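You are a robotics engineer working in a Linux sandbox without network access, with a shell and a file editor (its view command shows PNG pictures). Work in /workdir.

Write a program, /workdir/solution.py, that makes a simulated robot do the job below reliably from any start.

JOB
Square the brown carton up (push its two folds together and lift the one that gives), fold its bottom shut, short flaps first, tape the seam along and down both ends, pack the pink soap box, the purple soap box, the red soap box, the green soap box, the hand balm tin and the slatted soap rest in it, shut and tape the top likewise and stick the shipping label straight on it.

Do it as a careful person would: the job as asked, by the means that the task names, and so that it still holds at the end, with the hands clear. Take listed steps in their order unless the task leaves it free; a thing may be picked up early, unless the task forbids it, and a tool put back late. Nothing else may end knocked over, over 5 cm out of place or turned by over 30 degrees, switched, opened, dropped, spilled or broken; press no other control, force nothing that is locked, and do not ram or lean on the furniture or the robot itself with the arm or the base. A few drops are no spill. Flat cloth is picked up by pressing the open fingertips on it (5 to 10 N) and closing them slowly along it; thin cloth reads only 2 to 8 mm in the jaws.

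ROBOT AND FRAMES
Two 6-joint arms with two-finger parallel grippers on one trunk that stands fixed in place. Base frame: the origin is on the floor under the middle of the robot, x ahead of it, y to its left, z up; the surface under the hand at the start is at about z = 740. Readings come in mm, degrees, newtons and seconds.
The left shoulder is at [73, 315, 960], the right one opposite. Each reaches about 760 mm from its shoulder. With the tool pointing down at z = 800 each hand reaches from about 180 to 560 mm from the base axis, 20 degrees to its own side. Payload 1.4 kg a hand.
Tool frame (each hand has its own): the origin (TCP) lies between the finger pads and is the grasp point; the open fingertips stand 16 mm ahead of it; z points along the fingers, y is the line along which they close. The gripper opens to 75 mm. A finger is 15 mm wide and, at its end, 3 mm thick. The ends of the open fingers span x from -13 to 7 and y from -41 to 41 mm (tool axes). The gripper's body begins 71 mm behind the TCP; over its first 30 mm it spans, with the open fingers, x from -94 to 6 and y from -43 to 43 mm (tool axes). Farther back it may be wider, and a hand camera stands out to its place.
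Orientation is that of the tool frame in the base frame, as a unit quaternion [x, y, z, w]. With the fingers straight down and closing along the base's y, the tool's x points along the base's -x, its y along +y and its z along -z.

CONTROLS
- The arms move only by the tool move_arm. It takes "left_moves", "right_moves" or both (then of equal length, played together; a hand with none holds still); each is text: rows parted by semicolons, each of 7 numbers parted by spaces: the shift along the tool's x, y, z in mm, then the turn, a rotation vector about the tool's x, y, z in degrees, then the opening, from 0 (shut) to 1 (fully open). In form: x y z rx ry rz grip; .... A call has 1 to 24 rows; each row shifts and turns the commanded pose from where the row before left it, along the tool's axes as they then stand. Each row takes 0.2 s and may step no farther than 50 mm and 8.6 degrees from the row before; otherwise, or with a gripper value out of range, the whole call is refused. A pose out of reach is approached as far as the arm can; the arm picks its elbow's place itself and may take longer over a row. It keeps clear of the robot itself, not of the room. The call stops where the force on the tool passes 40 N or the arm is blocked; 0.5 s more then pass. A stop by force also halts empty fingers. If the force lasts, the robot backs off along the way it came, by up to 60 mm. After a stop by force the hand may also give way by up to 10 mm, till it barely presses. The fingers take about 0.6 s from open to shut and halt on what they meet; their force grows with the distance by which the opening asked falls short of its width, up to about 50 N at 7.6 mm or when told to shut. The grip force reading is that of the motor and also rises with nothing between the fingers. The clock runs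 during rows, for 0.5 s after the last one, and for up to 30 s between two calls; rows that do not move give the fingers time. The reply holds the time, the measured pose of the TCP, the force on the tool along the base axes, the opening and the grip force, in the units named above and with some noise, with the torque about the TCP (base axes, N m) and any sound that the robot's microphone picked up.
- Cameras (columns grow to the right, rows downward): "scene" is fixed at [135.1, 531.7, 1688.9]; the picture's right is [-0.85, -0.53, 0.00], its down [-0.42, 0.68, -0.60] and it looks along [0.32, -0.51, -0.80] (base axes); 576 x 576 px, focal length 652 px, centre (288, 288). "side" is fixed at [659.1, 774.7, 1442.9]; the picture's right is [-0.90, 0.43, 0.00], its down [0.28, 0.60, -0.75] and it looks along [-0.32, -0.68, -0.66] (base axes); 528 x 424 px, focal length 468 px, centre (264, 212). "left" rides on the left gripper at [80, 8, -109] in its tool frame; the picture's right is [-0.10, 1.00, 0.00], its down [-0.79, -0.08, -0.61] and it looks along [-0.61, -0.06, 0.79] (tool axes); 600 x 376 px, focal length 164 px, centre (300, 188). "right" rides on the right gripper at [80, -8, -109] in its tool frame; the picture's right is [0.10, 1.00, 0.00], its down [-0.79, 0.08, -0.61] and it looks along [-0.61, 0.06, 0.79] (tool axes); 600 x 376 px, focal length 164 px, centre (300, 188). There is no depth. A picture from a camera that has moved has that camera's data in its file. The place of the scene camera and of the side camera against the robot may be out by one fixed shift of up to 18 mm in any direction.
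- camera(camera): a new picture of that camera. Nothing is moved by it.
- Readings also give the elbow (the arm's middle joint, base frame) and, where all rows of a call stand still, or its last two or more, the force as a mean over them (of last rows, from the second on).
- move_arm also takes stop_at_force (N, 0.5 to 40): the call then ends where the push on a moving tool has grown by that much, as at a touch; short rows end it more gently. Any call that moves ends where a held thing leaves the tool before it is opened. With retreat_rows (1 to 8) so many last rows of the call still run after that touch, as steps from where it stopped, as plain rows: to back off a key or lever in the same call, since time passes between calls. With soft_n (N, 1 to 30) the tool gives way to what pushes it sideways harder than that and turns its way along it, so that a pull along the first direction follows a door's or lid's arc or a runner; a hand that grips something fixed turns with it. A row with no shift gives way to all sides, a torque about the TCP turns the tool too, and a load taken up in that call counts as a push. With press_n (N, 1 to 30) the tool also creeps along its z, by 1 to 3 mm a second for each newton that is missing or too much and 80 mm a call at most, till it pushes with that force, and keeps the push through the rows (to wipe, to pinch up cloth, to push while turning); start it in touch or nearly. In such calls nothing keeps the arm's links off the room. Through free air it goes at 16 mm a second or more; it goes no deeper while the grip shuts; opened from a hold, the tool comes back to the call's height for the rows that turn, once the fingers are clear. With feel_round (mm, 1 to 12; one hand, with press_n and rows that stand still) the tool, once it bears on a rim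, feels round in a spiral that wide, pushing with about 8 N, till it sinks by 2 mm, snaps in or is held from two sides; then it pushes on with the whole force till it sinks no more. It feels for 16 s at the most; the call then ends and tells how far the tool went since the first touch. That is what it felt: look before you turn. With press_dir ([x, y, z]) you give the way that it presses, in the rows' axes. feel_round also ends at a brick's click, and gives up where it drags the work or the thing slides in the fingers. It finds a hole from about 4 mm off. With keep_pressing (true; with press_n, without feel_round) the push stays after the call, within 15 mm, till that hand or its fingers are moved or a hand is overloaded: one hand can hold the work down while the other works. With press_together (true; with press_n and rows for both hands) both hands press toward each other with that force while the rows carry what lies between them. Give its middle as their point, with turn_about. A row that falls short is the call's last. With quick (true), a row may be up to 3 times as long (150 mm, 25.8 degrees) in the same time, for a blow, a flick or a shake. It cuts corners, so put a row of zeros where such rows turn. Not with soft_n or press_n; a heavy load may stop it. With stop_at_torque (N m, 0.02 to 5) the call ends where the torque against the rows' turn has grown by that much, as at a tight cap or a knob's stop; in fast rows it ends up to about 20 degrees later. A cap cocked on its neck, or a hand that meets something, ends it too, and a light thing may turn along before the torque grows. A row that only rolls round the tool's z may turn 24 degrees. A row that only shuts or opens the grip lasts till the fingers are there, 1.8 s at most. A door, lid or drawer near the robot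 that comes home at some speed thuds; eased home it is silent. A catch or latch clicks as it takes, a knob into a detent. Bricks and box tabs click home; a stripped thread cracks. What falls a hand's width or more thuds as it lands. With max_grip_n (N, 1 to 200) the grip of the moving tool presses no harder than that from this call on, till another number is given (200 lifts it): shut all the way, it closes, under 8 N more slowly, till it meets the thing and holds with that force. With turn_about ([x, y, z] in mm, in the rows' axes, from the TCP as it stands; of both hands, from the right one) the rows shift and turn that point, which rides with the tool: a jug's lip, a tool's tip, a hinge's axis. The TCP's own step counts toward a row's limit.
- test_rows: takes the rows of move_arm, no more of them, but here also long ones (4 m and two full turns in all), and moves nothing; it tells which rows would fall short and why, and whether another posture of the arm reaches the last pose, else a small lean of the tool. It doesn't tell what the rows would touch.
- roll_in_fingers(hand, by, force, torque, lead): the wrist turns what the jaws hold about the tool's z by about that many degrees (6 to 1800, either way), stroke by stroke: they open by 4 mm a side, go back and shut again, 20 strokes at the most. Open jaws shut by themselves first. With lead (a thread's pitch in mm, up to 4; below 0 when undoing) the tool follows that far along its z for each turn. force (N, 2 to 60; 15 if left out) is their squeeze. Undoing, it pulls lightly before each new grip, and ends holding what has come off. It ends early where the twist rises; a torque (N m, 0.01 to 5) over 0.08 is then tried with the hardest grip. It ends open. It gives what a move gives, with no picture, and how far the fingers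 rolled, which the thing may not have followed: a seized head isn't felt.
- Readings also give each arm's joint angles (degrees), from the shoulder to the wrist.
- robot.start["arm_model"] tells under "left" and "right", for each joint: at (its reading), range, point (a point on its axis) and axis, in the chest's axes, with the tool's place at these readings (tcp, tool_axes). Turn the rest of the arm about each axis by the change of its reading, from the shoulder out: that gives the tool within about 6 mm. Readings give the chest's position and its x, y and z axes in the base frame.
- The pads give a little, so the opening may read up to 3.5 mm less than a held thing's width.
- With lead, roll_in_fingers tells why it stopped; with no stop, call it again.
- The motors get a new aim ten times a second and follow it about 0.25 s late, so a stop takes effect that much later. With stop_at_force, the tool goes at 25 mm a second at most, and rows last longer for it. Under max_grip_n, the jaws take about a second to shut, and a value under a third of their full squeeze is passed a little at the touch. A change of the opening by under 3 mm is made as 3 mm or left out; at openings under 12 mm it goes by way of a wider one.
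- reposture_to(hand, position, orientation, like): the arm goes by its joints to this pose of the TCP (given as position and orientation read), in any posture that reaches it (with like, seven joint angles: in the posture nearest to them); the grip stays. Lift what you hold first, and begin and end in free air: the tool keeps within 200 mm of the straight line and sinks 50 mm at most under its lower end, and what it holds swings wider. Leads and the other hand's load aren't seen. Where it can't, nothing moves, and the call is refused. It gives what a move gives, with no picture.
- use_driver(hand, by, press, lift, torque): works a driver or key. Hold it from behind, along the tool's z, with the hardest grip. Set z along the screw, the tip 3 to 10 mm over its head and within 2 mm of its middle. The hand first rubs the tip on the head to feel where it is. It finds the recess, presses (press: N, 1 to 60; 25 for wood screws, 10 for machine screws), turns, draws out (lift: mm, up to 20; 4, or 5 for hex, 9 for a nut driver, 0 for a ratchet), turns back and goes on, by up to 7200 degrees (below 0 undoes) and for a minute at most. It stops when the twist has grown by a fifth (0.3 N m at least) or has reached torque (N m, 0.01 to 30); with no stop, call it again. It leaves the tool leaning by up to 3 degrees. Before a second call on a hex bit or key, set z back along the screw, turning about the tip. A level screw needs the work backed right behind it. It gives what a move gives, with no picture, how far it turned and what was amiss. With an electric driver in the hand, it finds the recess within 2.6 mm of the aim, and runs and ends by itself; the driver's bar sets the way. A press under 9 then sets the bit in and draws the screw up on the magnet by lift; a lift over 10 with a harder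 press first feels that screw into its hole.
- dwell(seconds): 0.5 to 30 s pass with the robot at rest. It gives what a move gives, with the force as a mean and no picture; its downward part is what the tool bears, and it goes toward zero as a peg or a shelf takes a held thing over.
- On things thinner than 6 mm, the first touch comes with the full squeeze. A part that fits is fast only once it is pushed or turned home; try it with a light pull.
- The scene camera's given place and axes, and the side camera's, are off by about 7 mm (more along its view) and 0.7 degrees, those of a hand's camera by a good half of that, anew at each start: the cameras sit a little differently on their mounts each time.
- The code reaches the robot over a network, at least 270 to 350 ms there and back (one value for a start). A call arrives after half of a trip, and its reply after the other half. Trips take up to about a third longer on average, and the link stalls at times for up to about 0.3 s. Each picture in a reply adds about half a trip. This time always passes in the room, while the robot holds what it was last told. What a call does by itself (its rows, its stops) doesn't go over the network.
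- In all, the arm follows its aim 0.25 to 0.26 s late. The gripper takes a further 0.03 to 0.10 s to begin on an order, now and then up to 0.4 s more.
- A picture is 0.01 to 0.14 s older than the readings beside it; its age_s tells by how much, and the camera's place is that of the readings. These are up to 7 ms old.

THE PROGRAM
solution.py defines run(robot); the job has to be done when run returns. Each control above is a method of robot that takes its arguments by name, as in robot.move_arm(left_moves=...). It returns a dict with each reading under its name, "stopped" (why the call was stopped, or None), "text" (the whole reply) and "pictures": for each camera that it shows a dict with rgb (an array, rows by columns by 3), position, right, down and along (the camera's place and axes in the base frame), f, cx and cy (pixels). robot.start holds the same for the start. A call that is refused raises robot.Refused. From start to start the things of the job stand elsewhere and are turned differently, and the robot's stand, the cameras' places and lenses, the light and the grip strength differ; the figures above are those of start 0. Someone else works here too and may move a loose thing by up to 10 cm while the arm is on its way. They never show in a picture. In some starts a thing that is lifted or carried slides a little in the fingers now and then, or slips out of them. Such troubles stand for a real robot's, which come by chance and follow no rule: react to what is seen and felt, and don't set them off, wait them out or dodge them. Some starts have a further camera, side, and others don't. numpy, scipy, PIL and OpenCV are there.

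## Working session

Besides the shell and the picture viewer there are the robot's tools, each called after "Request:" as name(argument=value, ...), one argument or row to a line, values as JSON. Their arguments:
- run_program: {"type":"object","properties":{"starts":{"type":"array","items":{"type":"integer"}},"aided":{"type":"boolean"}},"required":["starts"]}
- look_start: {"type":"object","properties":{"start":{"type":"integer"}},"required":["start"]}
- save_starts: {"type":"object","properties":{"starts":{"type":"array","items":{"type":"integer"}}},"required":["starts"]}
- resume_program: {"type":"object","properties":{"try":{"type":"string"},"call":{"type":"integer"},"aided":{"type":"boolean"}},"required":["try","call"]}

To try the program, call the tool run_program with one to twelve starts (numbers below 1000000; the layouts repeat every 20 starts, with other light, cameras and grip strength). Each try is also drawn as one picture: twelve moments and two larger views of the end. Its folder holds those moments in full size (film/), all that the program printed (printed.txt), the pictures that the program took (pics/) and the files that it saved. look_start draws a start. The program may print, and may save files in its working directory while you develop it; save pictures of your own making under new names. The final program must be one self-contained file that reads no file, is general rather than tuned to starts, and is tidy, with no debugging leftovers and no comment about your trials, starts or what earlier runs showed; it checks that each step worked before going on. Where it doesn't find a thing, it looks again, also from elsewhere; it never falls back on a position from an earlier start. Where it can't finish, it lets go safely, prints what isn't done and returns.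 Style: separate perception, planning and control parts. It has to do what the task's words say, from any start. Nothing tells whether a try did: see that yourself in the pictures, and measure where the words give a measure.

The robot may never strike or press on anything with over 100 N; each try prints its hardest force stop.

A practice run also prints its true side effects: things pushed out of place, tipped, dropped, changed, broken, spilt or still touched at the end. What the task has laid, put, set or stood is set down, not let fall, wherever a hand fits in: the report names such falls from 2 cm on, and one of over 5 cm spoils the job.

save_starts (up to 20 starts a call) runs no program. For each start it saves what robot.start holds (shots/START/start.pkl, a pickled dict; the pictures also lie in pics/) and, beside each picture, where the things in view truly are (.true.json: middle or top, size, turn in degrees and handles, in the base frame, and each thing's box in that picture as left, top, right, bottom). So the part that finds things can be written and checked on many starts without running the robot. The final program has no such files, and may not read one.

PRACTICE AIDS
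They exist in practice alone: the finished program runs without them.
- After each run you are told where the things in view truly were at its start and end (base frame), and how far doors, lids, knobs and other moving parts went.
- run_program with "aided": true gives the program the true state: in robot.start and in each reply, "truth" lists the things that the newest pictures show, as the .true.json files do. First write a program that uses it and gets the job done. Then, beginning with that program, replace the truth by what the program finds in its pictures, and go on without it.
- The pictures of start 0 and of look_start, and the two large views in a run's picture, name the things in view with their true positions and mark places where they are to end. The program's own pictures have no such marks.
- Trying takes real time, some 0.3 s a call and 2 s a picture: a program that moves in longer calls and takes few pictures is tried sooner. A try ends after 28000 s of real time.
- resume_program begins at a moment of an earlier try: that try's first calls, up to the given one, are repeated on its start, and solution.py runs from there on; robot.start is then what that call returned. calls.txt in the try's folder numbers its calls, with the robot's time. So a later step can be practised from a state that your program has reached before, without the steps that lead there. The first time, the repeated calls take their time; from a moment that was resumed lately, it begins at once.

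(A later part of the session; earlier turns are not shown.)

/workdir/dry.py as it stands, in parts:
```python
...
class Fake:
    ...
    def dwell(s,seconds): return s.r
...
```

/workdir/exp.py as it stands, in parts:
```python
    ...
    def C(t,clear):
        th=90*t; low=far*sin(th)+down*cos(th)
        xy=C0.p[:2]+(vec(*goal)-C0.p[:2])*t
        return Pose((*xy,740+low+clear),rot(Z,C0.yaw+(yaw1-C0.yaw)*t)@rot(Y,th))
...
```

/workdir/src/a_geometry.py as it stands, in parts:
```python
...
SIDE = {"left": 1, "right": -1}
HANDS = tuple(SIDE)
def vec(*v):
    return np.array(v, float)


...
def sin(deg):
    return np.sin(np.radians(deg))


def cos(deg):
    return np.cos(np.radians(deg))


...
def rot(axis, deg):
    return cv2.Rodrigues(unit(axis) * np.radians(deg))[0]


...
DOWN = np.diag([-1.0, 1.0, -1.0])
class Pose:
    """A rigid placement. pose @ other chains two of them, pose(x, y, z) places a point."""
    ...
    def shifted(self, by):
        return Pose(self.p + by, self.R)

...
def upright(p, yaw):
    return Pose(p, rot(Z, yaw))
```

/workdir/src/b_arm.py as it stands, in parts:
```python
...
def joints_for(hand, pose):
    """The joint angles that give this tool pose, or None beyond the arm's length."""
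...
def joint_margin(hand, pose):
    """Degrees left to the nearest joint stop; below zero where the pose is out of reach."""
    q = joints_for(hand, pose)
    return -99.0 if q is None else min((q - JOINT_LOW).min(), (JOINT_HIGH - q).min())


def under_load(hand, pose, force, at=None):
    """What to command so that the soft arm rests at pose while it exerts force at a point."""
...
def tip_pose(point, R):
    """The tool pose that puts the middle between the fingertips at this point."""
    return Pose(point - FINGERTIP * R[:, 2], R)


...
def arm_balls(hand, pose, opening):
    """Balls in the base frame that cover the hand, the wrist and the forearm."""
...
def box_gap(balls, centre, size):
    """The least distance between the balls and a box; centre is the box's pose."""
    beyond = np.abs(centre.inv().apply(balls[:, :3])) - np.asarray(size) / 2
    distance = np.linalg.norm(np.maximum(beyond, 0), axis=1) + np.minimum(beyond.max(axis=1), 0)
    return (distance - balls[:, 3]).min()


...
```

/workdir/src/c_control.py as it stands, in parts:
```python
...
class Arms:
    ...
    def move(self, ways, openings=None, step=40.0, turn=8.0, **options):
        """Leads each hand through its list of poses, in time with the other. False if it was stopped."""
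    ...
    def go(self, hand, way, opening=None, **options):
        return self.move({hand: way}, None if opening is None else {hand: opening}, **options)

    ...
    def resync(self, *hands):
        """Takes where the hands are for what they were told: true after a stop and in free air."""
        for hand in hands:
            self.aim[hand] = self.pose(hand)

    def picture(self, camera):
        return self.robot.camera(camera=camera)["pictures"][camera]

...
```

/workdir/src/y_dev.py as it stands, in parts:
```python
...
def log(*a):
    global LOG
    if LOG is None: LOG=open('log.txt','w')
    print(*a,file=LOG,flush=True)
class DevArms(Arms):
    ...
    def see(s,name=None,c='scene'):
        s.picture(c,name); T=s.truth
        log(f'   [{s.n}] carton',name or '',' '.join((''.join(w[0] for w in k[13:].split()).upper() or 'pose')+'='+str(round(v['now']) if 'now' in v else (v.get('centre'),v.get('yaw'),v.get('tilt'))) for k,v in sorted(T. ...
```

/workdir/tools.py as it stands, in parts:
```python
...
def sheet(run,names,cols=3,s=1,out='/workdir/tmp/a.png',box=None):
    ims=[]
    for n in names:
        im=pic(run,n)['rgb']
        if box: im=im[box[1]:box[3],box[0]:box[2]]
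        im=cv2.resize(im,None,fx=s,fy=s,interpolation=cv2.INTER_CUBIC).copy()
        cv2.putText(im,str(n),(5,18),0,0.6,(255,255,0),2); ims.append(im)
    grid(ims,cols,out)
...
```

View /workdir/tmp/a.png

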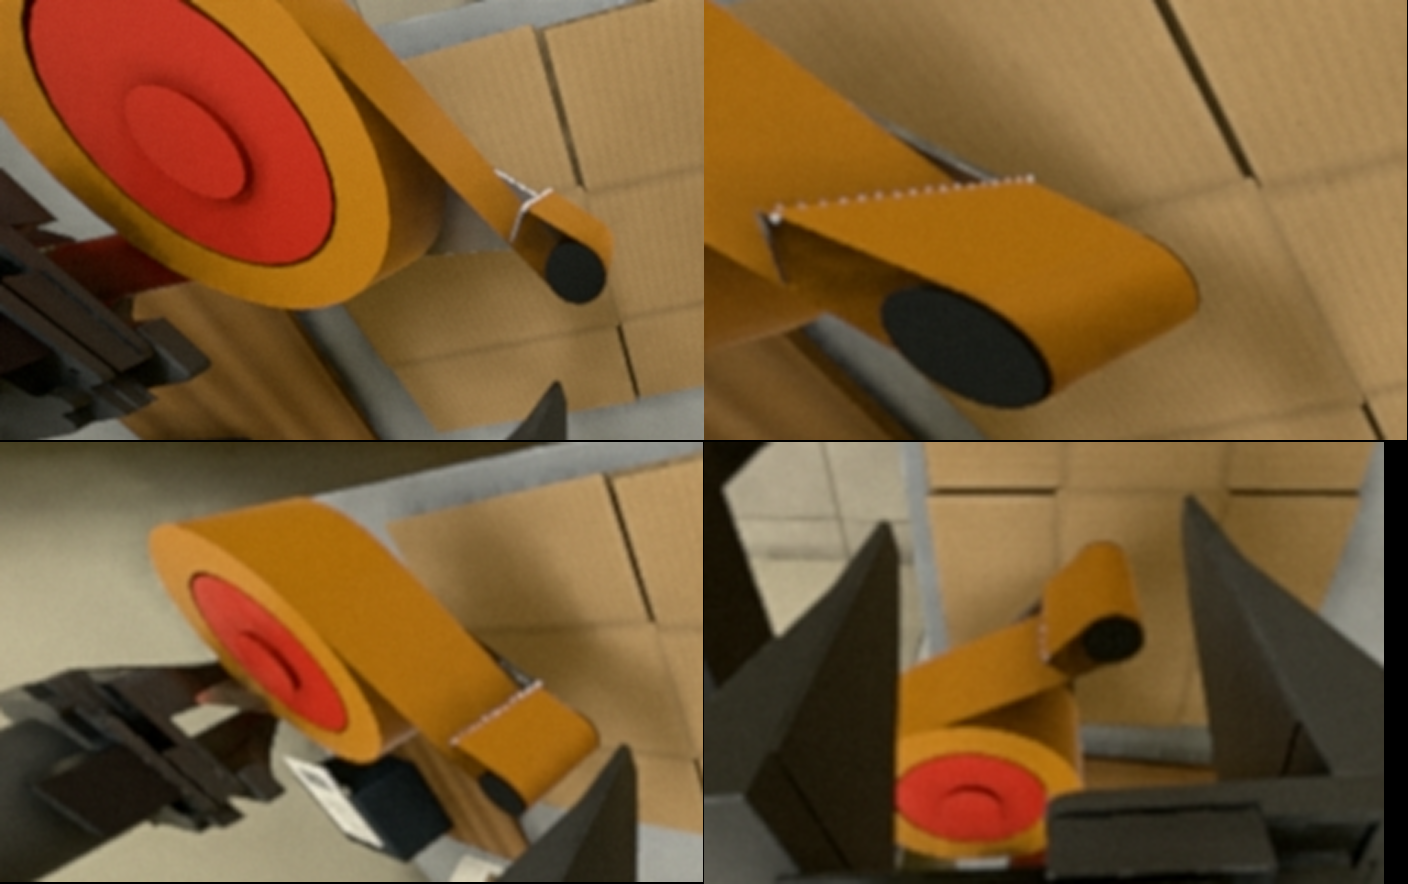

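```bash
cd /workdir && cat base.py dry.py mk | head -70; cat > tmp/q1.py <<'E'
exec(open('/workdir/base.py').read())
def hold_R(h,c,p,cam):
    s=SIDE[h]; u=vec(cos(p),0,-sin(p)); z=u*sin(c)-s*Y*cos(c); y=-np.cross(Y,u)*s*cam
    return np.c_[np.cross(y,z),y,z]
for cam in (1,-1):
  for c in (8,15,25,32,45,60,70,80):
    if cam==1 and c>35: continue
    out=[]
    for (x0,x1,yc) in ((400,400,0),(430,380,0),(430,380,-40),(430,330,0)):
      best=(-99,)
      for p0 in range(-30,70,4):
        m=99;g=99
        for h in HANDS:
          s=SIDE[h]
          for t in (0,.25,.5,.75,1):
            th=90*t; C=Pose((x0+(x1-x0)*t,yc,740+131*sin(th)+83*cos(th)+10*(0<t<1)),rot(Y,th))
            R=C.R@hold_R(h,c,p0,cam); pt=C(0,s*113.7,10)
            P=Pose(pt-R@vec(-8 if cam==1 else 5,0,16),R)
            m=min(m,joint_margin(h,P),joint_margin(h,under_load(h,P,-s*12*Y,pt)),joint_margin(h,P.shifted(s*Y*25)))
            B=arm_balls(h,P,50); far=np.linalg.norm(B[:,:3]-pt,axis=1)>55
            g=min(g,box_gap(B[far],C,(262,227,167)),(B[:,2]-B[:,3]).min()-740)
        if g>0 or 1: best=max(best,(round(m),p0,round(g)))
      out.append(best)
    print(cam,c,out)
E
python3 tmp/q1.py
```

```text
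import sys; sys.path.insert(0,'/workdir')
for f in ('a_geometry','b_arm','c_control'): exec(open(f'/workdir/src/{f}.py').read())
np.set_printoptions(precision=1,suppress=True,linewidth=250)
"""dry run of solution.py: python3 dry.py RUN [CALL]  (perfect arms, no contacts)"""
import sys,os,pickle,glob,numpy as np
sys.path.insert(0,'/workdir')
from scipy.spatial.transform import Rotation as Rot
import tools
def recs(run):
    F=open(glob.glob(f'/workdir/runs/{int(run):03d}_*')[0]+'/rec.pkl','rb'); o=[]
    while True:
        try: o.append(pickle.load(F))
        except EOFError: return o
class Fake:
    class Refused(Exception): pass
    def __init__(s,st): s.start=dict({k:v for k,v in st.items() if k not in('n','aim')},text='',stopped=None); s.r=dict(s.start); s.trace=[]
    def move_arm(s,left_moves=None,right_moves=None,**k):
        r=dict(s.r); rows={}
        for h,m in(('left',left_moves),('right',right_moves)):
            if m: rows[h]=[np.array(x.split(),float) for x in m.split(';')]
        for i in range(len(next(iter(rows.values())))):
            for h in rows:
                v=rows[h][i]; R=Rot.from_quat(r[h+'_orientation'])
                r[h+'_position']=r[h+'_position']+R.apply(v[:3]); r[h+'_orientation']=(R*Rot.from_rotvec(np.radians(v[3:6]))).as_quat(); r[h+'_gripper_width']=v[6]*75
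            r['time_s']=round(r['time_s']+.2,1); s.trace.append(dict(r))
        s.r=r; return r
    def dwell(s,seconds): return s.r
    def camera(s,camera): return {'pictures':{camera:None}}
if __name__=='__main__':
    R=recs(sys.argv[1]); st=R[-1] if len(sys.argv)<3 else [r for r in R if r['n']<=int(sys.argv[2])][-1]
    os.makedirs('/workdir/tmp/dry',exist_ok=True); os.chdir('/workdir/tmp/dry')
    G={}; exec(open('/workdir/solution.py').read(),G); f=Fake(st); G['run'](f)
    for l in open('log.txt'):
        if not l.startswith(('[','   TEXT')) and 'carton' not in l: print(l.rstrip())
    gaps=[];mm=[]
    for r in f.trace:
        P={h:G['Pose'](r[h+'_position'],Rot.from_quat(r[h+'_orientation']).as_matrix()) for h in('left','right')}
        B={h:G['arm_balls'](h,P[h],r[h+'_gripper_width']) for h in P}
        gaps.append((round(G['ball_gap'](B['left'],B['right'])),r['time_s'])); mm.append((round(min(G['joint_margin'](h,P[h]) for h in P)),r['time_s']))
    print('min arm gap',min(gaps),'min joint margin',min(mm),'time',r['time_s'])
#!/bin/bash
cd /workdir; cat src/a_geometry.py src/b_arm.py src/c_control.py src/y_dev.py ${1:-exp.py} > solution.py; python3 -m py_compile solution.py
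1 8 [(2, 30, 34), (3, 22, 42), (-34, 66, 5), (3, 22, 42)]
1 15 [(7, 30, 39), (8, 34, 39), (-6, 30, 39), (8, 30, 39)]
1 25 [(4, 34, 29), (12, 30, 29), (1, 30, 29), (15, 34, 29)]
1 32 [(4, 30, 17), (11, 30, 17), (2, 30, 17), (14, 34, 17)]
-1 8 [(4, 42, 5), (4, 46, 3), (-15, 6, 25), (5, 58, -1)]
-1 15 [(9, 38, 14), (10, 38, 14), (2, 34, 17), (11, 50, 10)]
-1 25 [(15, 30, 28), (19, 26, 30), (12, 26, 30), (20, 34, 27)]
-1 32 [(13, 30, 35), (17, 30, 35), (12, 26, 36), (22, 30, 35)]
-1 45 [(9, 30, 12), (12, 30, 12), (9, 26, 12), (18, 30, 12)]
-1 60 [(2, 30, -25), (8, 26, -24), (7, 26, -24), (13, 30, -25)]
-1 70 [(2, 26, -26), (6, 26, -26), (4, 26, -26), (9, 26, -26)]
-1 80 [(-4, 26, -33), (1, 22, -29), (0, 26, -33), (8, 26, -33)]
```

```bash
cd /workdir && cat > exp.py <<'E'
def hold_R(h,c,p,cam=-1):
    s=SIDE[h]; u=vec(cos(p),0,-sin(p)); z=u*sin(c)-s*Y*cos(c); y=-np.cross(Y,u)*s*cam
    return np.c_[np.cross(y,z),y,z]
def quarter(b,C0,ext0,goal,yaw1,at=(0,10),c=28,F=10,W=70):
    far,near,down,up=ext0
    def C(t,clear):
        th=90*t; low=far*sin(th)+down*cos(th)
        xy=C0.p[:2]+(vec(*goal)-C0.p[:2])*t
        return Pose((*xy,740+low+clear),rot(Z,C0.yaw+(yaw1-C0.yaw)*t)@rot(Y,th))
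    p0={}
    def H(h,C,out,F=0):
        s=SIDE[h]; R=C.R@hold_R(h,c,p0[h]); pt=C(at[0],s*(113.7+out),at[1])
        P=Pose(pt-R@vec(5,0,16),R)
        return under_load(h,P,-s*F*C.R[:,1],pt)
    for h in HANDS:
        o=[]
        for p0[h] in range(10,60,3): o.append((min(joint_margin(h,P) for P in [H(h,C0,25),H(h,C0,0,F),H(h,C(.7,15),0,F),H(h,C(1,15),0,F),H(h,C(1,0),50)]),p0[h]))
        log(h,max(o)); p0[h]=max(o)[1]
    def both(L,**k): return b.move({h:[f(h) for f in L] for h in HANDS},**k)
    both([lambda h:H(h,C0,45).shifted(Z*120)],openings={'left':W,'right':W})
    both([lambda h:H(h,C0,25)]); b.resync(*HANDS)
    both([lambda h:H(h,C0,0),lambda h:H(h,C0,0,F)],step=10); b.see('q0'); b.picture('left','l0'); b.picture('right','r0')
    both([lambda h:H(h,C(0,15),0,F)],step=5); b.see('qa'); b.picture('left','l1'); b.picture('right','r1')
    both([(lambda h,t=t:H(h,C(t,15),0,F)) for t in np.linspace(0,.15,3)],step=15,turn=5); b.see('qb'); b.picture('left','l2'); b.picture('right','r2')
    both([(lambda h,t=t:H(h,C(t,15),0,F)) for t in np.linspace(.15,.5,5)],step=15,turn=5); b.see('q1')
    both([(lambda h,t=t:H(h,C(t,15),0,F)) for t in np.linspace(.5,1,7)],step=15,turn=5); b.see('q2')
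    both([lambda h:H(h,C(1,1),0,F)],step=7); b.see('q3')
    both([lambda h:H(h,C(1,1),3),lambda h:H(h,C(1,1),25)],step=8); b.see('q4')
    both([lambda h:H(h,C(1,1),40)]); b.see('q5')
def run(robot):
    b=DevArms(robot)
    b.go('right',tip_pose(vec(389,-230,980),DOWN))
    quarter(b,upright((389,-54,823.5),0),(131,131,83.5,83.5),(360,-20),0)
E
./mk && python3 dry.py 14 46
```

```text
left (np.float64(12.6295904111428), 37)
right (np.float64(13.82730308403761), 25)
min arm gap (219, 65.1) min joint margin (2, 61.1) time 72.9
```

Request:
resume_program(
  try="014_start3",
  call=46,
  aided=true,
)

```text
start 3: the program ran to its end; ended at 91 s after 25 calls; force stops 0; side effects: pk carton back is still touched; pk carton left is still touched; picture: runs/021_start3/film.png
truly, at the start (base frame, mm): pink soap box middle [342.0, 325.0, 766.0], turned -79.0 degrees; brown carton inside top [344.0, 58.0, 823.0], turned -88.0 degrees; purple soap box middle [355.0, 236.0, 766.0], turned -81.0 degrees; red soap box middle [454.0, 340.0, 766.0], turned -83.0 degrees; green soap box middle [467.0, 251.0, 766.0], turned -85.0 degrees; hand balm tin middle [553.0, 356.0, 763.0], turned -82.0 degrees; slatted soap rest middle [581.0, 267.0, 760.0], turned 8.0 degrees; shipping label middle [521.0, -464.0, 826.0], turned -95.0 degrees; brown carton back bottom flap middle [302.0, -103.0, 751.0], turned to 0.0 degrees (shut 90.0, open 0.0); brown carton back wall middle [394.0, -100.0, 751.0], turned to 178.0 degrees (shut 90.0, open 0.0); brown carton front bottom flap middle [297.0, 57.0, 742.0], turned to 0.0 degrees (shut 90.0, open 0.0); brown carton left bottom flap middle [300.0, 87.0, 748.0], turned to 0.0 degrees (shut 90.0, open 0.0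); brown carton right wall middle [395.0, -130.0, 745.0], turned to 2.0 degrees (shut 90.0, open 0.0); order board middle [460.0, 296.0, 745.0], turned -82.0 degrees; brown carton left wall middle [388.0, 90.0, 748.0], turned to 2.0 degrees (shut 90.0, open 0.0); brown carton back top flap middle [485.0, -97.0, 751.0], turned to 0.0 degrees (shut 90.0, open 0.0)
truly, at the end (base frame, mm): brown carton middle [382.0, 14.0, 746.0], turned -84.0 degrees; pink soap box middle [342.0, 325.0, 766.0], turned -79.0 degrees; purple soap box middle [355.0, 236.0, 766.0], turned -81.0 degrees; red soap box middle [454.0, 340.0, 766.0], turned -83.0 degrees; green soap box middle [467.0, 251.0, 766.0], turned -85.0 degrees; hand balm tin middle [553.0, 356.0, 763.0], turned -82.0 degrees; slatted soap rest middle [581.0, 267.0, 760.0], turned 8.0 degrees; shipping label middle [521.0, -464.0, 826.0], turned -95.0 degrees; brown carton right wall middle [400.0, -98.0, 828.0], turned to 89.0 degrees (shut 90.0, open 0.0); brown carton left wall middle [378.0, 124.0, 828.0], turned to 89.0 degrees (shut 90.0, open 0.0); brown carton right bottom flap middle [314.0, -107.0, 835.0], turned to -0.0 degrees (shut 90.0, open 0.0); brown carton back wall middle [397.0, 13.0, 909.0], turned to 91.0 degrees (shut 90.0, open 0.0); brown carton left top flap middle [465.0, 133.0, 820.0], turned to 0.4 degrees (shut 90.0, open 0.0); brown carton left bottom flap middle [292.0, 116.0, 835.0], turned to 0.0 degrees (shut 90.0, open 0.0); brown carton back top flap middle [487.0, 22.0, 901.0], turned to 0.1 degrees (shut 90.0, open 0.0); brown carton right top flap middle [487.0, -90.0, 820.0], turned to -0.0 degrees (shut 90.0, open 0.0)
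truly, parts that move: brown carton back bottom flap turns from 90 (shut) to 0 (open) degrees: 0 at the start, 0 to 0.1 on the way, 0.1 at the end; brown carton back wall turns from 90 (shut) to 0 (open) degrees: 178 at the start, 91 to 178 on the way, 91 at the end; brown carton front bottom flap turns from 90 (shut) to 0 (open) degrees: 0 at the start, 0 to 0 on the way, 0 at the end; brown carton left bottom flap turns from 90 (shut) to 0 (open) degrees: 0 at the start, 0 to 0 on the way, 0 at the end; brown carton right wall turns from 90 (shut) to 0 (open) degrees: 2 at the start, 2 to 89 on the way, 89 at the end; brown carton left wall turns from 90 (shut) to 0 (open) degrees: 2 at the start, 2 to 89 on the way, 89 at the end; brown carton back top flap turns from 90 (shut) to 0 (open) degrees: 0 at the start, 0 to 0.1 on the way, 0.1 at the end; brown carton right top flap turns from 90 (shut) to 0 (open) degrees: -0 at the start, -0 to -0 on the way, -0 at the end
```

```bash
cd /workdir && ./lg | cut -c1-220
```

```text
/workdir/runs/021_start3
[1] r t=62.5 p=[ 389.5 -229.6 995.4] e=[ 0.5 0.4 -0.6] r=[ 0.3 0.3 -0.2] F=[3. 1. 0.2] w=49.9
left (np.float64(12.6295904111428), 37)
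right (np.float64(13.82730308403761), 25)
[2] l t=66.1 p=[386.4 121.2 954.9] e=[-0.1 0. -0.5] r=[ 0.4 0.1 -0.3] F=[-0.3 0.9 0.4] w=70.0
[2] r t=66.1 p=[ 384. -228.7 954.8] e=[-2.2 0.5 -0. ] r=[0.1 0.5 0.2] F=[ 1.3 -1.5 -0.3] w=70.0
[3] l t=67.8 p=[385.6 102.3 835.7] e=[-0.9 1.1 0.3] r=[ 0.1 0.1 -0.4] F=[0.2 0.9 1.5] w=70.0
[3] r t=67.8 p=[ 382.9 -209.3 837.5] e=[-3.3 -0.1 2.7] r=[0.4 0.3 0.4] F=[-0.7 0.1 1.5] w=70.0
[4] l t=69.4 p=[385. 75.8 835.9] e=[ 4.3 4.4 -3.2] r=[0.8 0.9 1.9] F=[ 0.4 9.1 -2. ] w=70.0
[4] r t=69.4 p=[ 385.9 -183.7 834.3] e=[ 6. -4.3 -2.7] r=[-0.7 0. -2. ] F=[ -2.4 -10.4 2.2] w=69.7
 [5] carton q0 pose=([389.0, -51.0, 742.0], -89.0, 0) BTF=0 BW=92 LBF=0 LTF=0 LW=88 RBF=0 RTF=0 RW=88
[8] l t=72.4 p=[387.5 75.3 848.6] e=[ 6.8 3.9 -5.5] r=[0.9 0.9 2.7] F=[ 1.2 10.1 -3. ] w=70.0
[8] r t=72.4 p=[ 387.4 -183.3 847.4] e=[ 7.4 -3.9 -4.6] r=[-0.7 0.9 -2.6] F=[ 1.1 -8.6 -1.9] w=70.0
 [9] carton qa pose=([391.0, -50.0, 748.0], -89.0, 3) BTF=0 BW=95 LBF=0 LTF=0 LW=85 RBF=0 RTF=0 RW=85
[12] l t=75.9 p=[381.5 76.9 881.2] e=[ 1.6 0.4 -2.2] r=[ 0.6 -0.1 0.9] F=[ 0.4 2. -3.2] w=70.0
[12] r t=75.9 p=[ 381.5 -174.8 877. ] e=[ 2.4 -0.4 -4.6] r=[-0.5 0.7 -1.5] F=[-1.6 -1.5 -1.9] w=70.0
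 [13] carton qb pose=([385.0, -33.0, 765.0], -86.0, 12) BBF=0 BW=110 LBF=0 LTF=0 LW=70 RBF=0 RTF=0 RW=70
[16] l t=80.2 p=[378.2 88.2 918.5] e=[-0.1 -0.4 -3.7] r=[ 1. -0.2 0.4] F=[-1. 1.5 -0.1] w=70.0
[16] r t=80.2 p=[ 379.4 -161.2 916.2] e=[ 2.1 1.4 -5.1] r=[-0.7 -0.7 -0.6] F=[-1.3 -1.6 -0.4] w=70.0
 [17] carton q1 pose=([382.0, 5.0, 754.0], -84.0, 6) BBF=0 BW=109 LBF=0 LTF=0 LW=71 RBF=0 RTF=0 RW=71
[18] l t=84.3 p=[381.7 103.2 921. ] e=[ 8.7 -2.6 28.3] r=[-7.8 -2.4 3.2] F=[-5.3 5. 14.9] w=69.1
[18] r t=84.3 p=[ 386.6 -146.4 919. ] e=[14.8 -0.6 25.7] r=[ 7.8 -3.6 -4.1] F=[ -1.2 -11.7 14.8] w=69.5
 [19] carton q2 pose=([382.0, 13.0, 742.0], -84.0, 1) BBF=0 BW=104 LBF=0 LTF=0 LW=76 RBF=0 RTF=0 RW=76
[20] l t=86.3 p=[388.5 103.5 918.3] e=[15.5 -2.3 39.6] r=[-11.1 -4. 4.7] F=[-2.5 4.1 20.4] w=68.9
[20] r t=86.3 p=[ 393.4 -146.2 917.6] e=[21.6 -0.4 38.3] r=[11.5 -4.4 -6. ] F=[ 0. -14.7 19.3] w=69.3
 [21] carton q3 pose=([382.0, 13.0, 745.0], -84.0, 4) BBF=0 BW=105 LBF=0 LTF=0 LW=75 RBF=0 RTF=0 RW=75
[22] l t=88.6 p=[390.8 128.6 920.5] e=[18.9 -6.6 46. ] r=[-12.6 -5.3 6.2] F=[-2.7 -4.7 24.6] w=68.6
[22] r t=88.6 p=[ 373.3 -173.2 873.2] e=[ 2. 2. -1.6] r=[-0.1 -0.1 -0.4] F=[-1.4 1.9 1. ] w=70.0
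 [23] carton q4 pose=([382.0, 14.0, 746.0], -84.0, 5) BTF=0 BW=97 LBF=0 LTF=0 LW=83 RBF=0 RTF=0 RW=83
[24] l t=90.2 p=[389.4 144.1 921.4] e=[17.5 -6.1 46.9] r=[-11.8 -4.7 6.8] F=[-5.9 -1.1 27.8] w=68.4
[24] r t=90.2 p=[ 373.2 -188.2 873.1] e=[ 1.9 2. -1.7] r=[-0.2 -0. -0.3] F=[-0.8 0.9 1.6] w=70.0
 [25] carton q5 pose=([382.0, 14.0, 746.0], -84.0, 5) BTF=0 BW=91 LBF=0 LTF=0 LW=89 RBF=0 RTF=0 RW=89
```

```bash
cd /workdir && python3 -c "
from tools import *
sheet(21,['l0','l1','l2','r0','r1','r2'],3,1.1,box=(60,0,540,330))"
```

```text
(no output)
```

View /workdir/tmp/a.png

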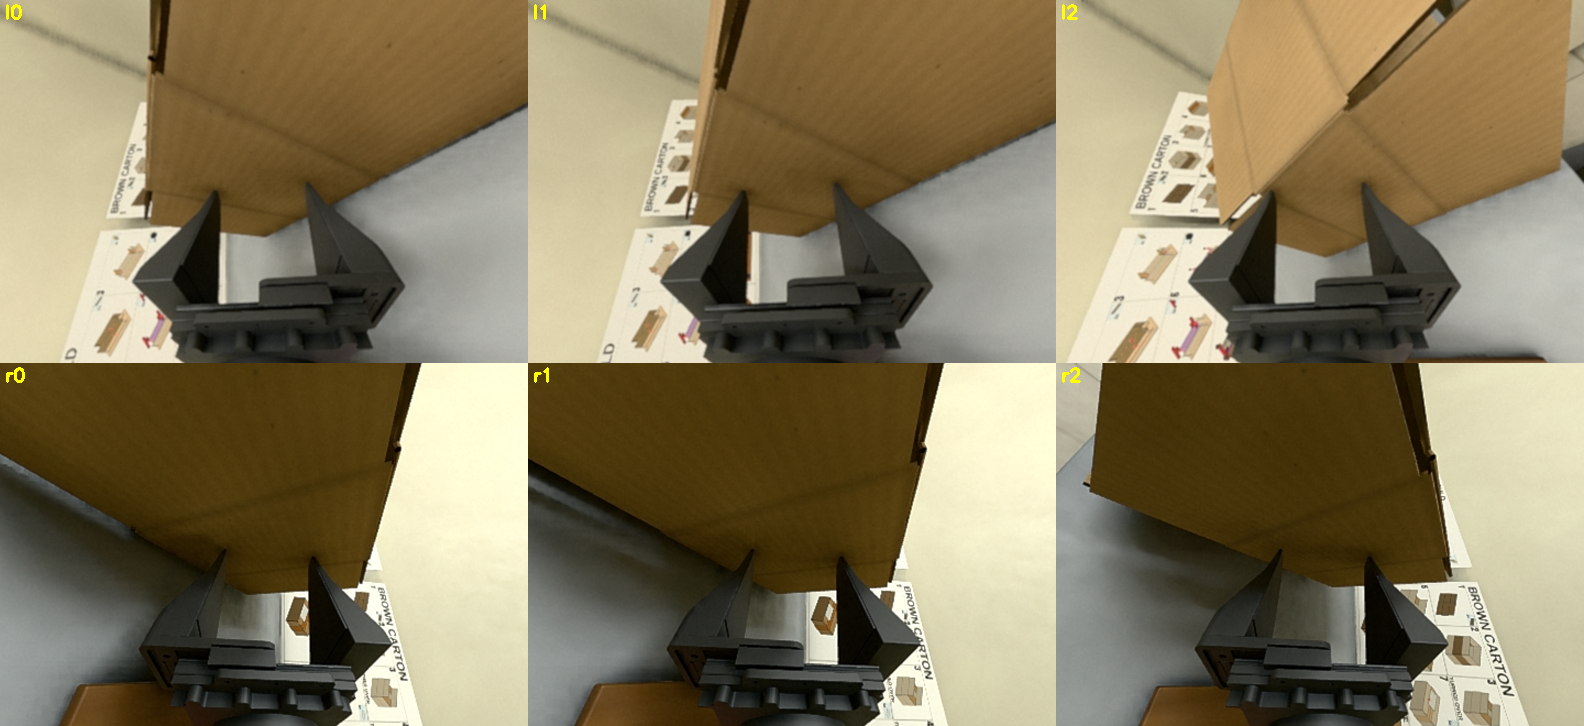

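```bash
cd /workdir && cat > exp.py <<'E'
def hold_R(h,c,p,cam=-1):
    s=SIDE[h]; u=vec(cos(p),0,-sin(p)); z=u*sin(c)-s*Y*cos(c); y=-np.cross(Y,u)*s*cam
    return np.c_[np.cross(y,z),y,z]
def run(robot):
    b=DevArms(robot)
    b.go('right',tip_pose(vec(389,-230,980),DOWN))
    C=upright((389,-54,823.5),0); c=28
    def H(h,out,F=0,dz=0):
        s=SIDE[h]; R=hold_R(h,c,20); pt=C(0,s*(113.7+out),dz)
        return under_load(h,Pose(pt-R@vec(5,0,16),R),-s*F*Y,pt)
    b.move({h:[H(h,45,0,120),H(h,25)] for h in HANDS},{'left':50,'right':50}); b.resync(*HANDS)
    F=15
    b.move({h:[H(h,0),H(h,0,F)] for h in HANDS},step=10); b.dwell(1); b.see()
    for h,dz in (('left',-10),('left',-25),('left',-10),('left',5),('left',20),('left',0),('right',-10),('right',-25),('right',-10),('right',5),('right',20)):
        log(h,dz); b.verbose=False; b.go(h,H(h,0,F,dz),step=5); b.verbose=True; b.dwell(.6); b.see()
E
./mk && python3 dry.py 14 46 | tail -1
```

```text
min arm gap (215, 65.3) min joint margin (-10, 66.1) time 72.7
```

Request:
resume_program(
  try="014_start3",
  call=46,
  aided=true,
)

```text
start 3: the program ran to its end; ended at 110 s after 38 calls; force stops 0; side effects: pk carton right is still touched; pk carton left is still touched; picture: runs/022_start3/film.png
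truly, at the start (base frame, mm): pink soap box middle [342.0, 325.0, 766.0], turned -79.0 degrees; brown carton inside top [344.0, 58.0, 823.0], turned -88.0 degrees; purple soap box middle [355.0, 236.0, 766.0], turned -81.0 degrees; red soap box middle [454.0, 340.0, 766.0], turned -83.0 degrees; green soap box middle [467.0, 251.0, 766.0], turned -85.0 degrees; hand balm tin middle [553.0, 356.0, 763.0], turned -82.0 degrees; slatted soap rest middle [581.0, 267.0, 760.0], turned 8.0 degrees; shipping label middle [521.0, -464.0, 826.0], turned -95.0 degrees; brown carton back bottom flap middle [302.0, -103.0, 751.0], turned to 0.0 degrees (shut 90.0, open 0.0); brown carton back wall middle [394.0, -100.0, 751.0], turned to 178.0 degrees (shut 90.0, open 0.0); brown carton front bottom flap middle [297.0, 57.0, 742.0], turned to 0.0 degrees (shut 90.0, open 0.0); brown carton left bottom flap middle [300.0, 87.0, 748.0], turned to 0.0 degrees (shut 90.0, open 0.0); brown carton right wall middle [395.0, -130.0, 745.0], turned to 2.0 degrees (shut 90.0, open 0.0); order board middle [460.0, 296.0, 745.0], turned -82.0 degrees; brown carton left wall middle [388.0, 90.0, 748.0], turned to 2.0 degrees (shut 90.0, open 0.0); brown carton back top flap middle [485.0, -97.0, 751.0], turned to 0.0 degrees (shut 90.0, open 0.0)
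truly, at the end (base frame, mm): brown carton middle [396.0, -50.0, 750.0], turned -89.0 degrees; pink soap box middle [342.0, 325.0, 766.0], turned -79.0 degrees; purple soap box middle [355.0, 236.0, 766.0], turned -81.0 degrees; red soap box middle [454.0, 340.0, 766.0], turned -83.0 degrees; green soap box middle [467.0, 251.0, 766.0], turned -85.0 degrees; hand balm tin middle [553.0, 356.0, 763.0], turned -82.0 degrees; slatted soap rest middle [581.0, 267.0, 760.0], turned 8.0 degrees; shipping label middle [521.0, -464.0, 826.0], turned -95.0 degrees; brown carton right wall middle [397.0, -164.0, 841.0], turned to 82.9 degrees (shut 90.0, open 0.0); brown carton left wall middle [394.0, 59.0, 824.0], turned to 82.9 degrees (shut 90.0, open 0.0); brown carton left bottom flap middle [307.0, 57.0, 824.0], turned to 0.0 degrees (shut 90.0, open 0.0); brown carton right top flap middle [485.0, -163.0, 841.0], turned to -0.0 degrees (shut 90.0, open 0.0); brown carton right bottom flap middle [310.0, -166.0, 841.0], turned to -0.0 degrees (shut 90.0, open 0.0); brown carton left top flap middle [482.0, 60.0, 824.0], turned to -0.0 degrees (shut 90.0, open 0.0); brown carton back wall middle [396.0, -56.0, 914.0], turned to 97.1 degrees (shut 90.0, open 0.0); brown carton back top flap middle [487.0, -55.0, 914.0], turned to 0.0 degrees (shut 90.0, open 0.0)
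truly, parts that move: brown carton back bottom flap turns from 90 (shut) to 0 (open) degrees: 0 at the start, 0 to 0 on the way, 0 at the end; brown carton back wall turns from 90 (shut) to 0 (open) degrees: 178 at the start, 91.9 to 178 on the way, 97.1 at the end; brown carton front bottom flap turns from 90 (shut) to 0 (open) degrees: 0 at the start, 0 to 0 on the way, 0 at the end; brown carton left bottom flap turns from 90 (shut) to 0 (open) degrees: 0 at the start, 0 to 0 on the way, 0 at the end; brown carton right wall turns from 90 (shut) to 0 (open) degrees: 2 at the start, 2 to 88.1 on the way, 82.9 at the end; brown carton left wall turns from 90 (shut) to 0 (open) degrees: 2 at the start, 2 to 88.1 on the way, 82.9 at the end; brown carton back top flap turns from 90 (shut) to 0 (open) degrees: 0 at the start, 0 to 0 on the way, 0 at the end; brown carton right top flap turns from 90 (shut) to 0 (open) degrees: -0 at the start, -0 to -0 on the way, -0 at the end
```

```bash
cd /workdir && ./lg | cut -c1-150 | sed 's/[A-Z]*F=-\?0 //g'
```

```text
/workdir/runs/022_start3
[1] r t=62.5 p=[ 389.5 -229.6 995.4] e=[ 0.5 0.4 -0.6] r=[ 0.3 0.3 -0.2] F=[3. 1. 0.2] w=49.9
 !!UNREACHABLE left [386.1 101.2 824.6] [ -6.2 55.1 142.4 -90.8 -56.1 -93.8]
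[2] l t=66.6 p=[387.2 101.7 825.1] e=[1.1 0.5 0.5] r=[ 0.8 0.1 -0.5] F=[-0.8 0.9 1.4] w=50.4
[2] r t=66.6 p=[ 385.1 -207.2 827.2] e=[-1. 2. 2.6] r=[-0.1 -2.3 0.5] F=[-2.2 -1.5 6.8] w=49.9
 !!UNREACHABLE left [386.1 76.2 824.6] [-11.1 55.7 141.4 -92.2 -51.4 -96. ]
 !!UNREACHABLE left [376.1 69.1 828. ] [-12. 55.6 141.3 -92.6 -54. -96. ]
[3] l t=67.7 p=[386.8 101.9 824.2] e=[10.7 32.8 -3.8] r=[1.5 0.7 3. ] F=[0.8 0.5 0.6] w=50.4
[3] r t=67.7 p=[ 386. -201.1 826.1] e=[ 9.7 -23.9 -1.2] r=[-1.5 -2.6 -2.9] F=[-0.1 -1.8 3.6] w=49.9
 TEXT[3] ['left hand out of reach, approached as far as the arm can: row 1 (row 1: joint 4 at its end (1 is at the shoulder); short by 9.0 mm and 1.0 
[4] l t=69.5 p=[386.8 101.9 824.2] e=[0. 0. 0.] r=[ 0. -0.1 0.1] F=[-0.6 1.2 1.4] w=50.4
[4] r t=69.5 p=[ 385.9 -201.1 826.2] e=[-0.1 0. 0.1] r=[0. 0. 0.] F=[ 0. -1.4 4. ] w=49.9
 [5] carton pose=([389.0, -54.0, 742.0], -90.0, 0) BW=93 LW=87 RW=87
left -10
 !!UNREACHABLE left [376.2 69.1 818. ] [-12. 58.3 140.1 -94.1 -54. -96. ]
 TEXT[6] ['left hand out of reach, approached as far as the arm can: row 4 (row 4: joint 4 at its end (1 is at the shoulder); short by 6.0 mm and 1.0 
[7] l t=73.2 p=[383.7 88.9 823. ] e=[ 0. -0.1 0.1] r=[0. 0. 0.] F=[-0.6 1. 0.8] w=50.4
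[7] r t=73.2 p=[ 385.9 -201. 826.1] e=[-0.1 0.1 0. ] r=[0. 0. 0.] F=[ 0. -1.5 4.9] w=49.9
 [8] carton pose=([389.0, -54.0, 742.0], -90.0, 0) BW=93 LW=87 RW=87
left -25
 !!UNREACHABLE left [376.2 69.1 803.1] [-12. 62.3 138.2 -96.2 -54. -96. ]
 TEXT[9] ['left hand out of reach, approached as far as the arm can: row 3 (row 3: joint 4 at its end (1 is at the shoulder); short by 7.0 mm and 1.0 
[10] l t=76.7 p=[382.9 83. 817.2] e=[ 0. -0.1 0. ] r=[0. 0. 0.] F=[0.4 0.6 1.7] w=50.4
[10] r t=76.7 p=[ 385.9 -201. 826.1] e=[-0.1 0.1 0. ] r=[0. 0. 0.] F=[-1.2 -2. 5.3] w=49.9
 [11] carton pose=([389.0, -54.0, 742.0], -90.0, 0) BW=93 LW=87 RW=87
left -10
 !!UNREACHABLE left [376.2 69.1 818. ] [-12. 58.3 140.1 -94.1 -54. -96. ]
 TEXT[12] ['left hand out of reach, approached as far as the arm can: row 3 (row 3: joint 4 at its end (1 is at the shoulder); short by 5.0 mm and 1.0
[13] l t=80.3 p=[381.6 76.4 817.6] e=[ 0. -0.1 -0.2] r=[0. 0. 0.] F=[ 0. 0.1 -1.5] w=50.4
[13] r t=80.3 p=[ 385.9 -201. 826.1] e=[-0.1 0.1 0. ] r=[0. 0. 0.] F=[-0.1 -1.5 4.3] w=49.9
 [14] carton pose=([389.0, -54.0, 742.0], -90.0, 0) BW=93 LW=87 RW=87
left 5
 !!UNREACHABLE left [376.1 69.1 833. ] [-12. 54.2 141.8 -91.7 -54. -96. ]
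 TEXT[15] ['left hand out of reach, approached as far as the arm can: row 4 (row 4: joint 4 at its end (1 is at the shoulder); short by 5.0 mm and 1.0
[16] l t=83.9 p=[378.8 71.4 831.1] e=[ 0. 0. -0.1] r=[0. 0. 0.] F=[ 0.9 -0.4 -1.6] w=50.4
[16] r t=83.9 p=[ 385.9 -201. 826.1] e=[-0.1 0.1 0. ] r=[-0.2 0. 0. ] F=[-0.5 -1.9 4.7] w=49.9
 [17] carton pose=([389.0, -54.0, 742.0], -90.0, 0) BW=94 LW=86 RW=86
left 20
 !!UNREACHABLE left [376.1 69.2 848. ] [-12. 50.1 143.3 -89. -54. -96. ]
[19] l t=87.6 p=[377.2 69.8 848.5] e=[1.1 0.6 0.5] r=[ 0.5 0.3 -0.3] F=[ 1.1 -0.3 0.1] w=50.4
[19] r t=87.6 p=[ 385.9 -201. 826.1] e=[-0.1 0.1 0. ] r=[-0.2 0. 0. ] F=[-0.1 -3.1 5.3] w=49.9
 [20] carton pose=([389.0, -54.0, 742.0], -90.0, 0) BW=95 LW=85 RW=85
left 0
 !!UNREACHABLE left [376.1 69.1 828. ] [-12. 55.6 141.3 -92.6 -54. -96. ]
 TEXT[21] ['left hand out of reach, approached as far as the arm can: row 2 (row 2: joint 4 at its end (1 is at the shoulder); short by 7.0 mm and 1.0
[22] l t=90.8 p=[377.6 69.5 843.8] e=[0. 0. 0.] r=[0. 0. 0.] F=[0.9 0.8 1.3] w=50.4
[22] r t=90.8 p=[ 385.9 -201. 826.1] e=[-0.1 0.1 0. ] r=[-0.2 0. 0. ] F=[-0.8 -1.7 4.4] w=49.9
 [23] carton pose=([389.0, -54.0, 742.0], -90.0, 0) BW=95 LW=85 RW=85
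right -10
[25] l t=94.8 p=[381. 73.5 844. ] e=[3.4 4. 0.2] r=[ 0.1 -0.1 1.1] F=[-0.8 13.1 2. ] w=50.4
[25] r t=94.8 p=[ 385.9 -184.7 824. ] e=[ 9.6 -7.5 6.7] r=[-1.1 -3.2 -2.1] F=[ -2.1 -17.7 9.5] w=50.4
 [26] carton pose=([393.0, -52.0, 742.0], -90.0, 0) BW=92 LW=88 RW=88
right -25
[28] l t=98.5 p=[381.5 73.8 843.9] e=[3.9 4.3 0.1] r=[ 0.1 -0.1 1.3] F=[-0.6 13.1 2.5] w=50.4
[28] r t=98.5 p=[ 385.9 -184.5 818.3] e=[ 9.6 -7.3 16.1] r=[-0.5 -5.7 -0.9] F=[ -4.7 -16. 21.7] w=50.8
 [29] carton pose=([393.0, -51.0, 742.0], -90.0, 0) BW=92 LW=88 RW=88
right -10
[31] l t=102.1 p=[381.9 74.3 843.9] e=[4.3 4.8 0.1] r=[ 0.1 -0.1 1.3] F=[-0.8 15. 2.2] w=50.4
[31] r t=102.1 p=[ 385.1 -183.5 821.4] e=[ 8.8 -6.3 4.1] r=[-0.8 -1.7 -1.9] F=[ 2.4 -16.1 6. ] w=50.4
 [32] carton pose=([394.0, -51.0, 742.0], -90.0, 0) BW=92 LW=88 RW=88
right 5
[34] l t=105.7 p=[381.9 74.3 844. ] e=[4.3 4.8 0.2] r=[ 0.1 -0.1 1.4] F=[-0.3 14.9 2.9] w=50.4
[34] r t=105.7 p=[ 388.2 -183.6 828.7] e=[11.9 -6.4 -3.6] r=[-1.1 1.8 -3.6] F=[ 1.2 -14.3 -0.4] w=49.9
 [35] carton pose=([396.0, -50.0, 744.0], -89.0, 1) BW=94 LW=86 RW=86
right 20
[37] l t=109.3 p=[381.8 74.2 843.9] e=[4.2 4.7 0.1] r=[ 0.1 -0.1 1.4] F=[-0.3 14.5 2.8] w=50.4
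[37] r t=109.3 p=[ 387.8 -182.9 842.3] e=[11.4 -5.7 -5. ] r=[-0.7 3.9 -3.7] F=[ 0.3 -12.5 -1.9] w=50.2
 [38] carton pose=([396.0, -50.0, 750.0], -89.0, 5) BW=97 LW=83 RW=83
```

```bash
cd /workdir && cat > exp.py <<'E'
def hold_R(h,c,p,cam=-1):
    s=SIDE[h]; u=vec(cos(p),0,-sin(p)); z=u*sin(c)-s*Y*cos(c); y=-np.cross(Y,u)*s*cam
    return np.c_[np.cross(y,z),y,z]
def run(robot):
    b=DevArms(robot)
    b.go('right',tip_pose(vec(389,-230,980),DOWN))
    C=upright((389,-54,833.5),0); c=28
    def H(h,out,F=0,dz=0):
        s=SIDE[h]; R=hold_R(h,c,45); pt=C(0,s*(113.7+out),dz)
        return under_load(h,Pose(pt-R@vec(5,0,16),R),-s*F*Y,pt)
    b.move({h:[H(h,45,0,120),H(h,25)] for h in HANDS},{'left':50,'right':50}); b.resync(*HANDS)
    F=15
    b.move({h:[H(h,0),H(h,0,F)] for h in HANDS},step=10); b.dwell(1); b.see()
    for h,dz in (('left',-8),('left',-16),('left',-24),('left',-10),('left',5),('left',20),('left',35)):
        log(h,dz); b.verbose=False; b.go(h,H(h,0,F,dz),step=5); b.verbose=True; b.dwell(.6); b.see()
E
./mk && python3 dry.py 14 46 | tail -1
python3 - <<'E'
exec(open('/workdir/base.py').read())
def hold_R(h,c,p,cam=-1):
    s=SIDE[h]; u=vec(cos(p),0,-sin(p)); z=u*sin(c)-s*Y*cos(c); y=-np.cross(Y,u)*s*cam
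    return np.c_[np.cross(y,z),y,z]
P=Pose((385.9,-184.5,818.3),hold_R('right',28,20)); B=arm_balls('right',P,50); i=np.argsort(B[:,2]-B[:,3])[:4]; print(i,B[i],len(B)); print(joints_for('right',P))
E
```

```text
min arm gap (214, 65.3) min joint margin (2, 61.1) time 68.9
[38  5 37 35] [[ 413.7 -279.5  770.9   12. ]
 [ 403.9 -297.5  781.9   18. ]
 [ 383.2 -260.4  779.9   13. ]
 [ 380.7 -238.4  781.9   13. ]] 45
[-10.1  52.5 141.2 -73.8  71.2  79.2]
```

Request:
resume_program(
  try="014_start3",
  call=46,
  aided=true,
)

```text
start 3: the program ran to its end; ended at 94 s after 26 calls; force stops 0; side effects: pk carton right is still touched; pk carton left is still touched; picture: runs/023_start3/film.png
truly, at the start (base frame, mm): pink soap box middle [342.0, 325.0, 766.0], turned -79.0 degrees; brown carton inside top [344.0, 58.0, 823.0], turned -88.0 degrees; purple soap box middle [355.0, 236.0, 766.0], turned -81.0 degrees; red soap box middle [454.0, 340.0, 766.0], turned -83.0 degrees; green soap box middle [467.0, 251.0, 766.0], turned -85.0 degrees; hand balm tin middle [553.0, 356.0, 763.0], turned -82.0 degrees; slatted soap rest middle [581.0, 267.0, 760.0], turned 8.0 degrees; shipping label middle [521.0, -464.0, 826.0], turned -95.0 degrees; brown carton back bottom flap middle [302.0, -103.0, 751.0], turned to 0.0 degrees (shut 90.0, open 0.0); brown carton back wall middle [394.0, -100.0, 751.0], turned to 178.0 degrees (shut 90.0, open 0.0); brown carton front bottom flap middle [297.0, 57.0, 742.0], turned to 0.0 degrees (shut 90.0, open 0.0); brown carton left bottom flap middle [300.0, 87.0, 748.0], turned to 0.0 degrees (shut 90.0, open 0.0); brown carton right wall middle [395.0, -130.0, 745.0], turned to 2.0 degrees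 (shut 90.0, open 0.0); order board middle [460.0, 296.0, 745.0], turned -82.0 degrees; brown carton left wall middle [388.0, 90.0, 748.0], turned to 2.0 degrees (shut 90.0, open 0.0); brown carton back top flap middle [485.0, -97.0, 751.0], turned to 0.0 degrees (shut 90.0, open 0.0)
truly, at the end (base frame, mm): brown carton middle [405.0, -16.0, 749.0], turned -79.0 degrees; pink soap box middle [342.0, 325.0, 766.0], turned -79.0 degrees; brown carton inside top [360.0, -19.0, 831.0], turned -79.0 degrees; purple soap box middle [355.0, 236.0, 766.0], turned -81.0 degrees; red soap box middle [454.0, 340.0, 766.0], turned -83.0 degrees; green soap box middle [467.0, 251.0, 766.0], turned -85.0 degrees; hand balm tin middle [553.0, 356.0, 763.0], turned -82.0 degrees; slatted soap rest middle [581.0, 267.0, 760.0], turned 8.0 degrees; shipping label middle [521.0, -464.0, 826.0], turned -95.0 degrees; brown carton right bottom flap middle [345.0, -167.0, 834.0], turned to -0.0 degrees (shut 90.0, open 0.0); brown carton right wall middle [431.0, -150.0, 834.0], turned to 67.6 degrees (shut 90.0, open 0.0); brown carton left wall middle [388.0, 69.0, 820.0], turned to 67.6 degrees (shut 90.0, open 0.0); brown carton left bottom flap middle [302.0, 52.0, 820.0], turned to 0.0 degrees (shut 90.0, open 0.0); brown carton left top flap middle [474.0, 86.0, 820.0], turned to 0.0 degrees (shut 90.0, open 0.0); brown carton right top flap middle [517.0, -133.0, 834.0], turned to -0.0 degrees (shut 90.0, open 0.0); brown carton back bottom flap middle [325.0, -83.0, 905.0], turned to 0.0 degrees (shut 90.0, open 0.0)
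truly, parts that move: brown carton back bottom flap turns from 90 (shut) to 0 (open) degrees: 0 at the start, 0 to 0 on the way, 0 at the end; brown carton back wall turns from 90 (shut) to 0 (open) degrees: 178 at the start, 92.8 to 178 on the way, 112.4 at the end; brown carton front bottom flap turns from 90 (shut) to 0 (open) degrees: 0 at the start, 0 to 0 on the way, 0 at the end; brown carton left bottom flap turns from 90 (shut) to 0 (open) degrees: 0 at the start, 0 to 0 on the way, 0 at the end; brown carton right wall turns from 90 (shut) to 0 (open) degrees: 2 at the start, 2 to 87.3 on the way, 67.6 at the end; brown carton left wall turns from 90 (shut) to 0 (open) degrees: 2 at the start, 2 to 87.2 on the way, 67.6 at the end; brown carton back top flap turns from 90 (shut) to 0 (open) degrees: 0 at the start, 0 to 0 on the way, 0 at the end; brown carton right top flap turns from 90 (shut) to 0 (open) degrees: -0 at the start, -0 to -0 on the way, -0 at the end
```

```bash
cd /workdir && ./lg | cut -c1-150 | sed 's/[A-Z]\+F=-\?0 //g'
```

```text
/workdir/runs/023_start3
[1] r t=62.5 p=[ 389.5 -229.6 995.4] e=[ 0.5 0.4 -0.6] r=[ 0.3 0.3 -0.2] F=[3. 1. 0.2] w=49.9
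[2] l t=66.6 p=[386.5 100.9 834.6] e=[-0.3 -0.3 -1.1] r=[ 0.2 -0.2 -0.5] F=[-1.3 1.3 1.3] w=50.4
[2] r t=66.6 p=[ 384.3 -206.5 839.5] e=[-2.5 2.7 3.8] r=[ 1. -0.6 0.3] F=[-2.9 -1.1 9.1] w=49.9
[3] l t=68.5 p=[381.3 72.1 841.1] e=[ 2.6 3.1 -0.9] r=[0.4 0.5 1.2] F=[ 1.2 2.2 -0.2] w=50.4
[3] r t=68.5 p=[ 383. -181.4 833.8] e=[ 3.8 -4.3 -7.2] r=[-1.8 0.7 -1. ] F=[ 1.6 -2.4 -1.9] w=49.9
[4] l t=70.3 p=[380.3 71.2 841.7] e=[ 1.6 2.2 -0.3] r=[0.3 0.6 0.9] F=[-0.1 1.7 0.7] w=50.4
[4] r t=70.3 p=[ 382.3 -180.8 833.9] e=[ 3.1 -3.7 -7.1] r=[-1.8 0.9 -1. ] F=[ 0.5 -2.1 -1.5] w=49.9
 [5] carton pose=([400.0, -41.0, 763.0], -83.0, 11) BW=110 LW=70 RW=70
left -8
[7] l t=73.5 p=[378.8 71.5 833.8] e=[ 0.1 2.5 -0.2] r=[0.1 0.6 0.5] F=[-0.8 2. 1.6] w=50.4
[7] r t=73.5 p=[ 382.2 -180.7 833.9] e=[ 3. -3.6 -7.1] r=[-1.8 0.8 -0.9] F=[ 1.1 -2.1 -1. ] w=49.9
 [8] carton pose=([401.0, -40.0, 764.0], -83.0, 12) BW=112 LW=68 RW=68
left -16
[10] l t=76.8 p=[378.2 71.6 825.7] e=[-0.5 2.6 -0.3] r=[0. 0.5 0.4] F=[-0.4 1.3 1.9] w=50.4
[10] r t=76.8 p=[ 382.1 -180.7 834. ] e=[ 2.9 -3.6 -7. ] r=[-1.8 0.8 -0.9] F=[ 0.5 -1.8 -0.9] w=49.9
 [11] carton pose=([403.0, -40.0, 765.0], -82.0, 12) BW=113 LW=67 RW=67
left -24
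[13] l t=80.2 p=[378.2 70.7 819.5] e=[-0.6 1.7 1.4] r=[-0.3 0.2 0.3] F=[-1.5 4.5 5.4] w=50.2
[13] r t=80.2 p=[ 382.1 -180.6 834.1] e=[ 2.9 -3.5 -6.9] r=[-1.8 0.8 -0.9] F=[ 0.6 -2.1 -0.8] w=49.9
 [14] carton pose=([404.0, -41.0, 768.0], -81.0, 14) BW=114 LW=66 RW=66
left -10
[16] l t=83.5 p=[377.6 70.5 831.7] e=[-1.1 1.5 -0.3] r=[-0.2 0.3 0.1] F=[ 0. 0.3 -1.9] w=50.4
[16] r t=83.5 p=[ 381.9 -180.3 834.3] e=[ 2.7 -3.2 -6.7] r=[-1.7 0.7 -0.9] F=[ 0. -2.5 -0.5] w=49.9
 [17] carton pose=([404.0, -39.0, 766.0], -81.0, 13) BW=114 LW=66 RW=66
left 5
[19] l t=86.9 p=[377.7 70.4 847.4] e=[-1. 1.4 0.4] r=[-0.1 0.4 0.2] F=[ 0.4 1. -2.4] w=50.4
[19] r t=86.9 p=[ 381.8 -180.2 834.4] e=[ 2.6 -3.1 -6.6] r=[-1.6 0.9 -0.9] F=[ 0.1 -0.9 -0.1] w=49.9
 [20] carton pose=([407.0, -33.0, 762.0], -79.0, 10) BW=113 LW=67 RW=67
left 20
[22] l t=90.4 p=[377.5 70.6 861.2] e=[-1.1 1.6 -0.8] r=[-0.2 0.3 0.3] F=[ 0. 0.8 -1.2] w=50.4
[22] r t=90.4 p=[ 381.7 -180.2 834.5] e=[ 2.5 -3.1 -6.5] r=[-1.5 0.9 -0.8] F=[ 0.2 -1. -0.4] w=49.9
 [23] carton pose=([407.0, -27.0, 757.0], -79.0, 8) BW=113 LW=67 RW=67
left 35
[25] l t=93.8 p=[377.9 70.5 877.2] e=[-0.7 1.4 0.2] r=[-0.2 0.1 0.3] F=[ 0.4 0.2 -0.8] w=50.4
[25] r t=93.8 p=[ 381.6 -180.1 834.6] e=[ 2.4 -3. -6.4] r=[-1.5 0.9 -0.8] F=[-0.2 -1. -0.9] w=49.9
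 [26] carton pose=([405.0, -16.0, 749.0], -79.0, 4) BW=112 LW=68 RW=68
```

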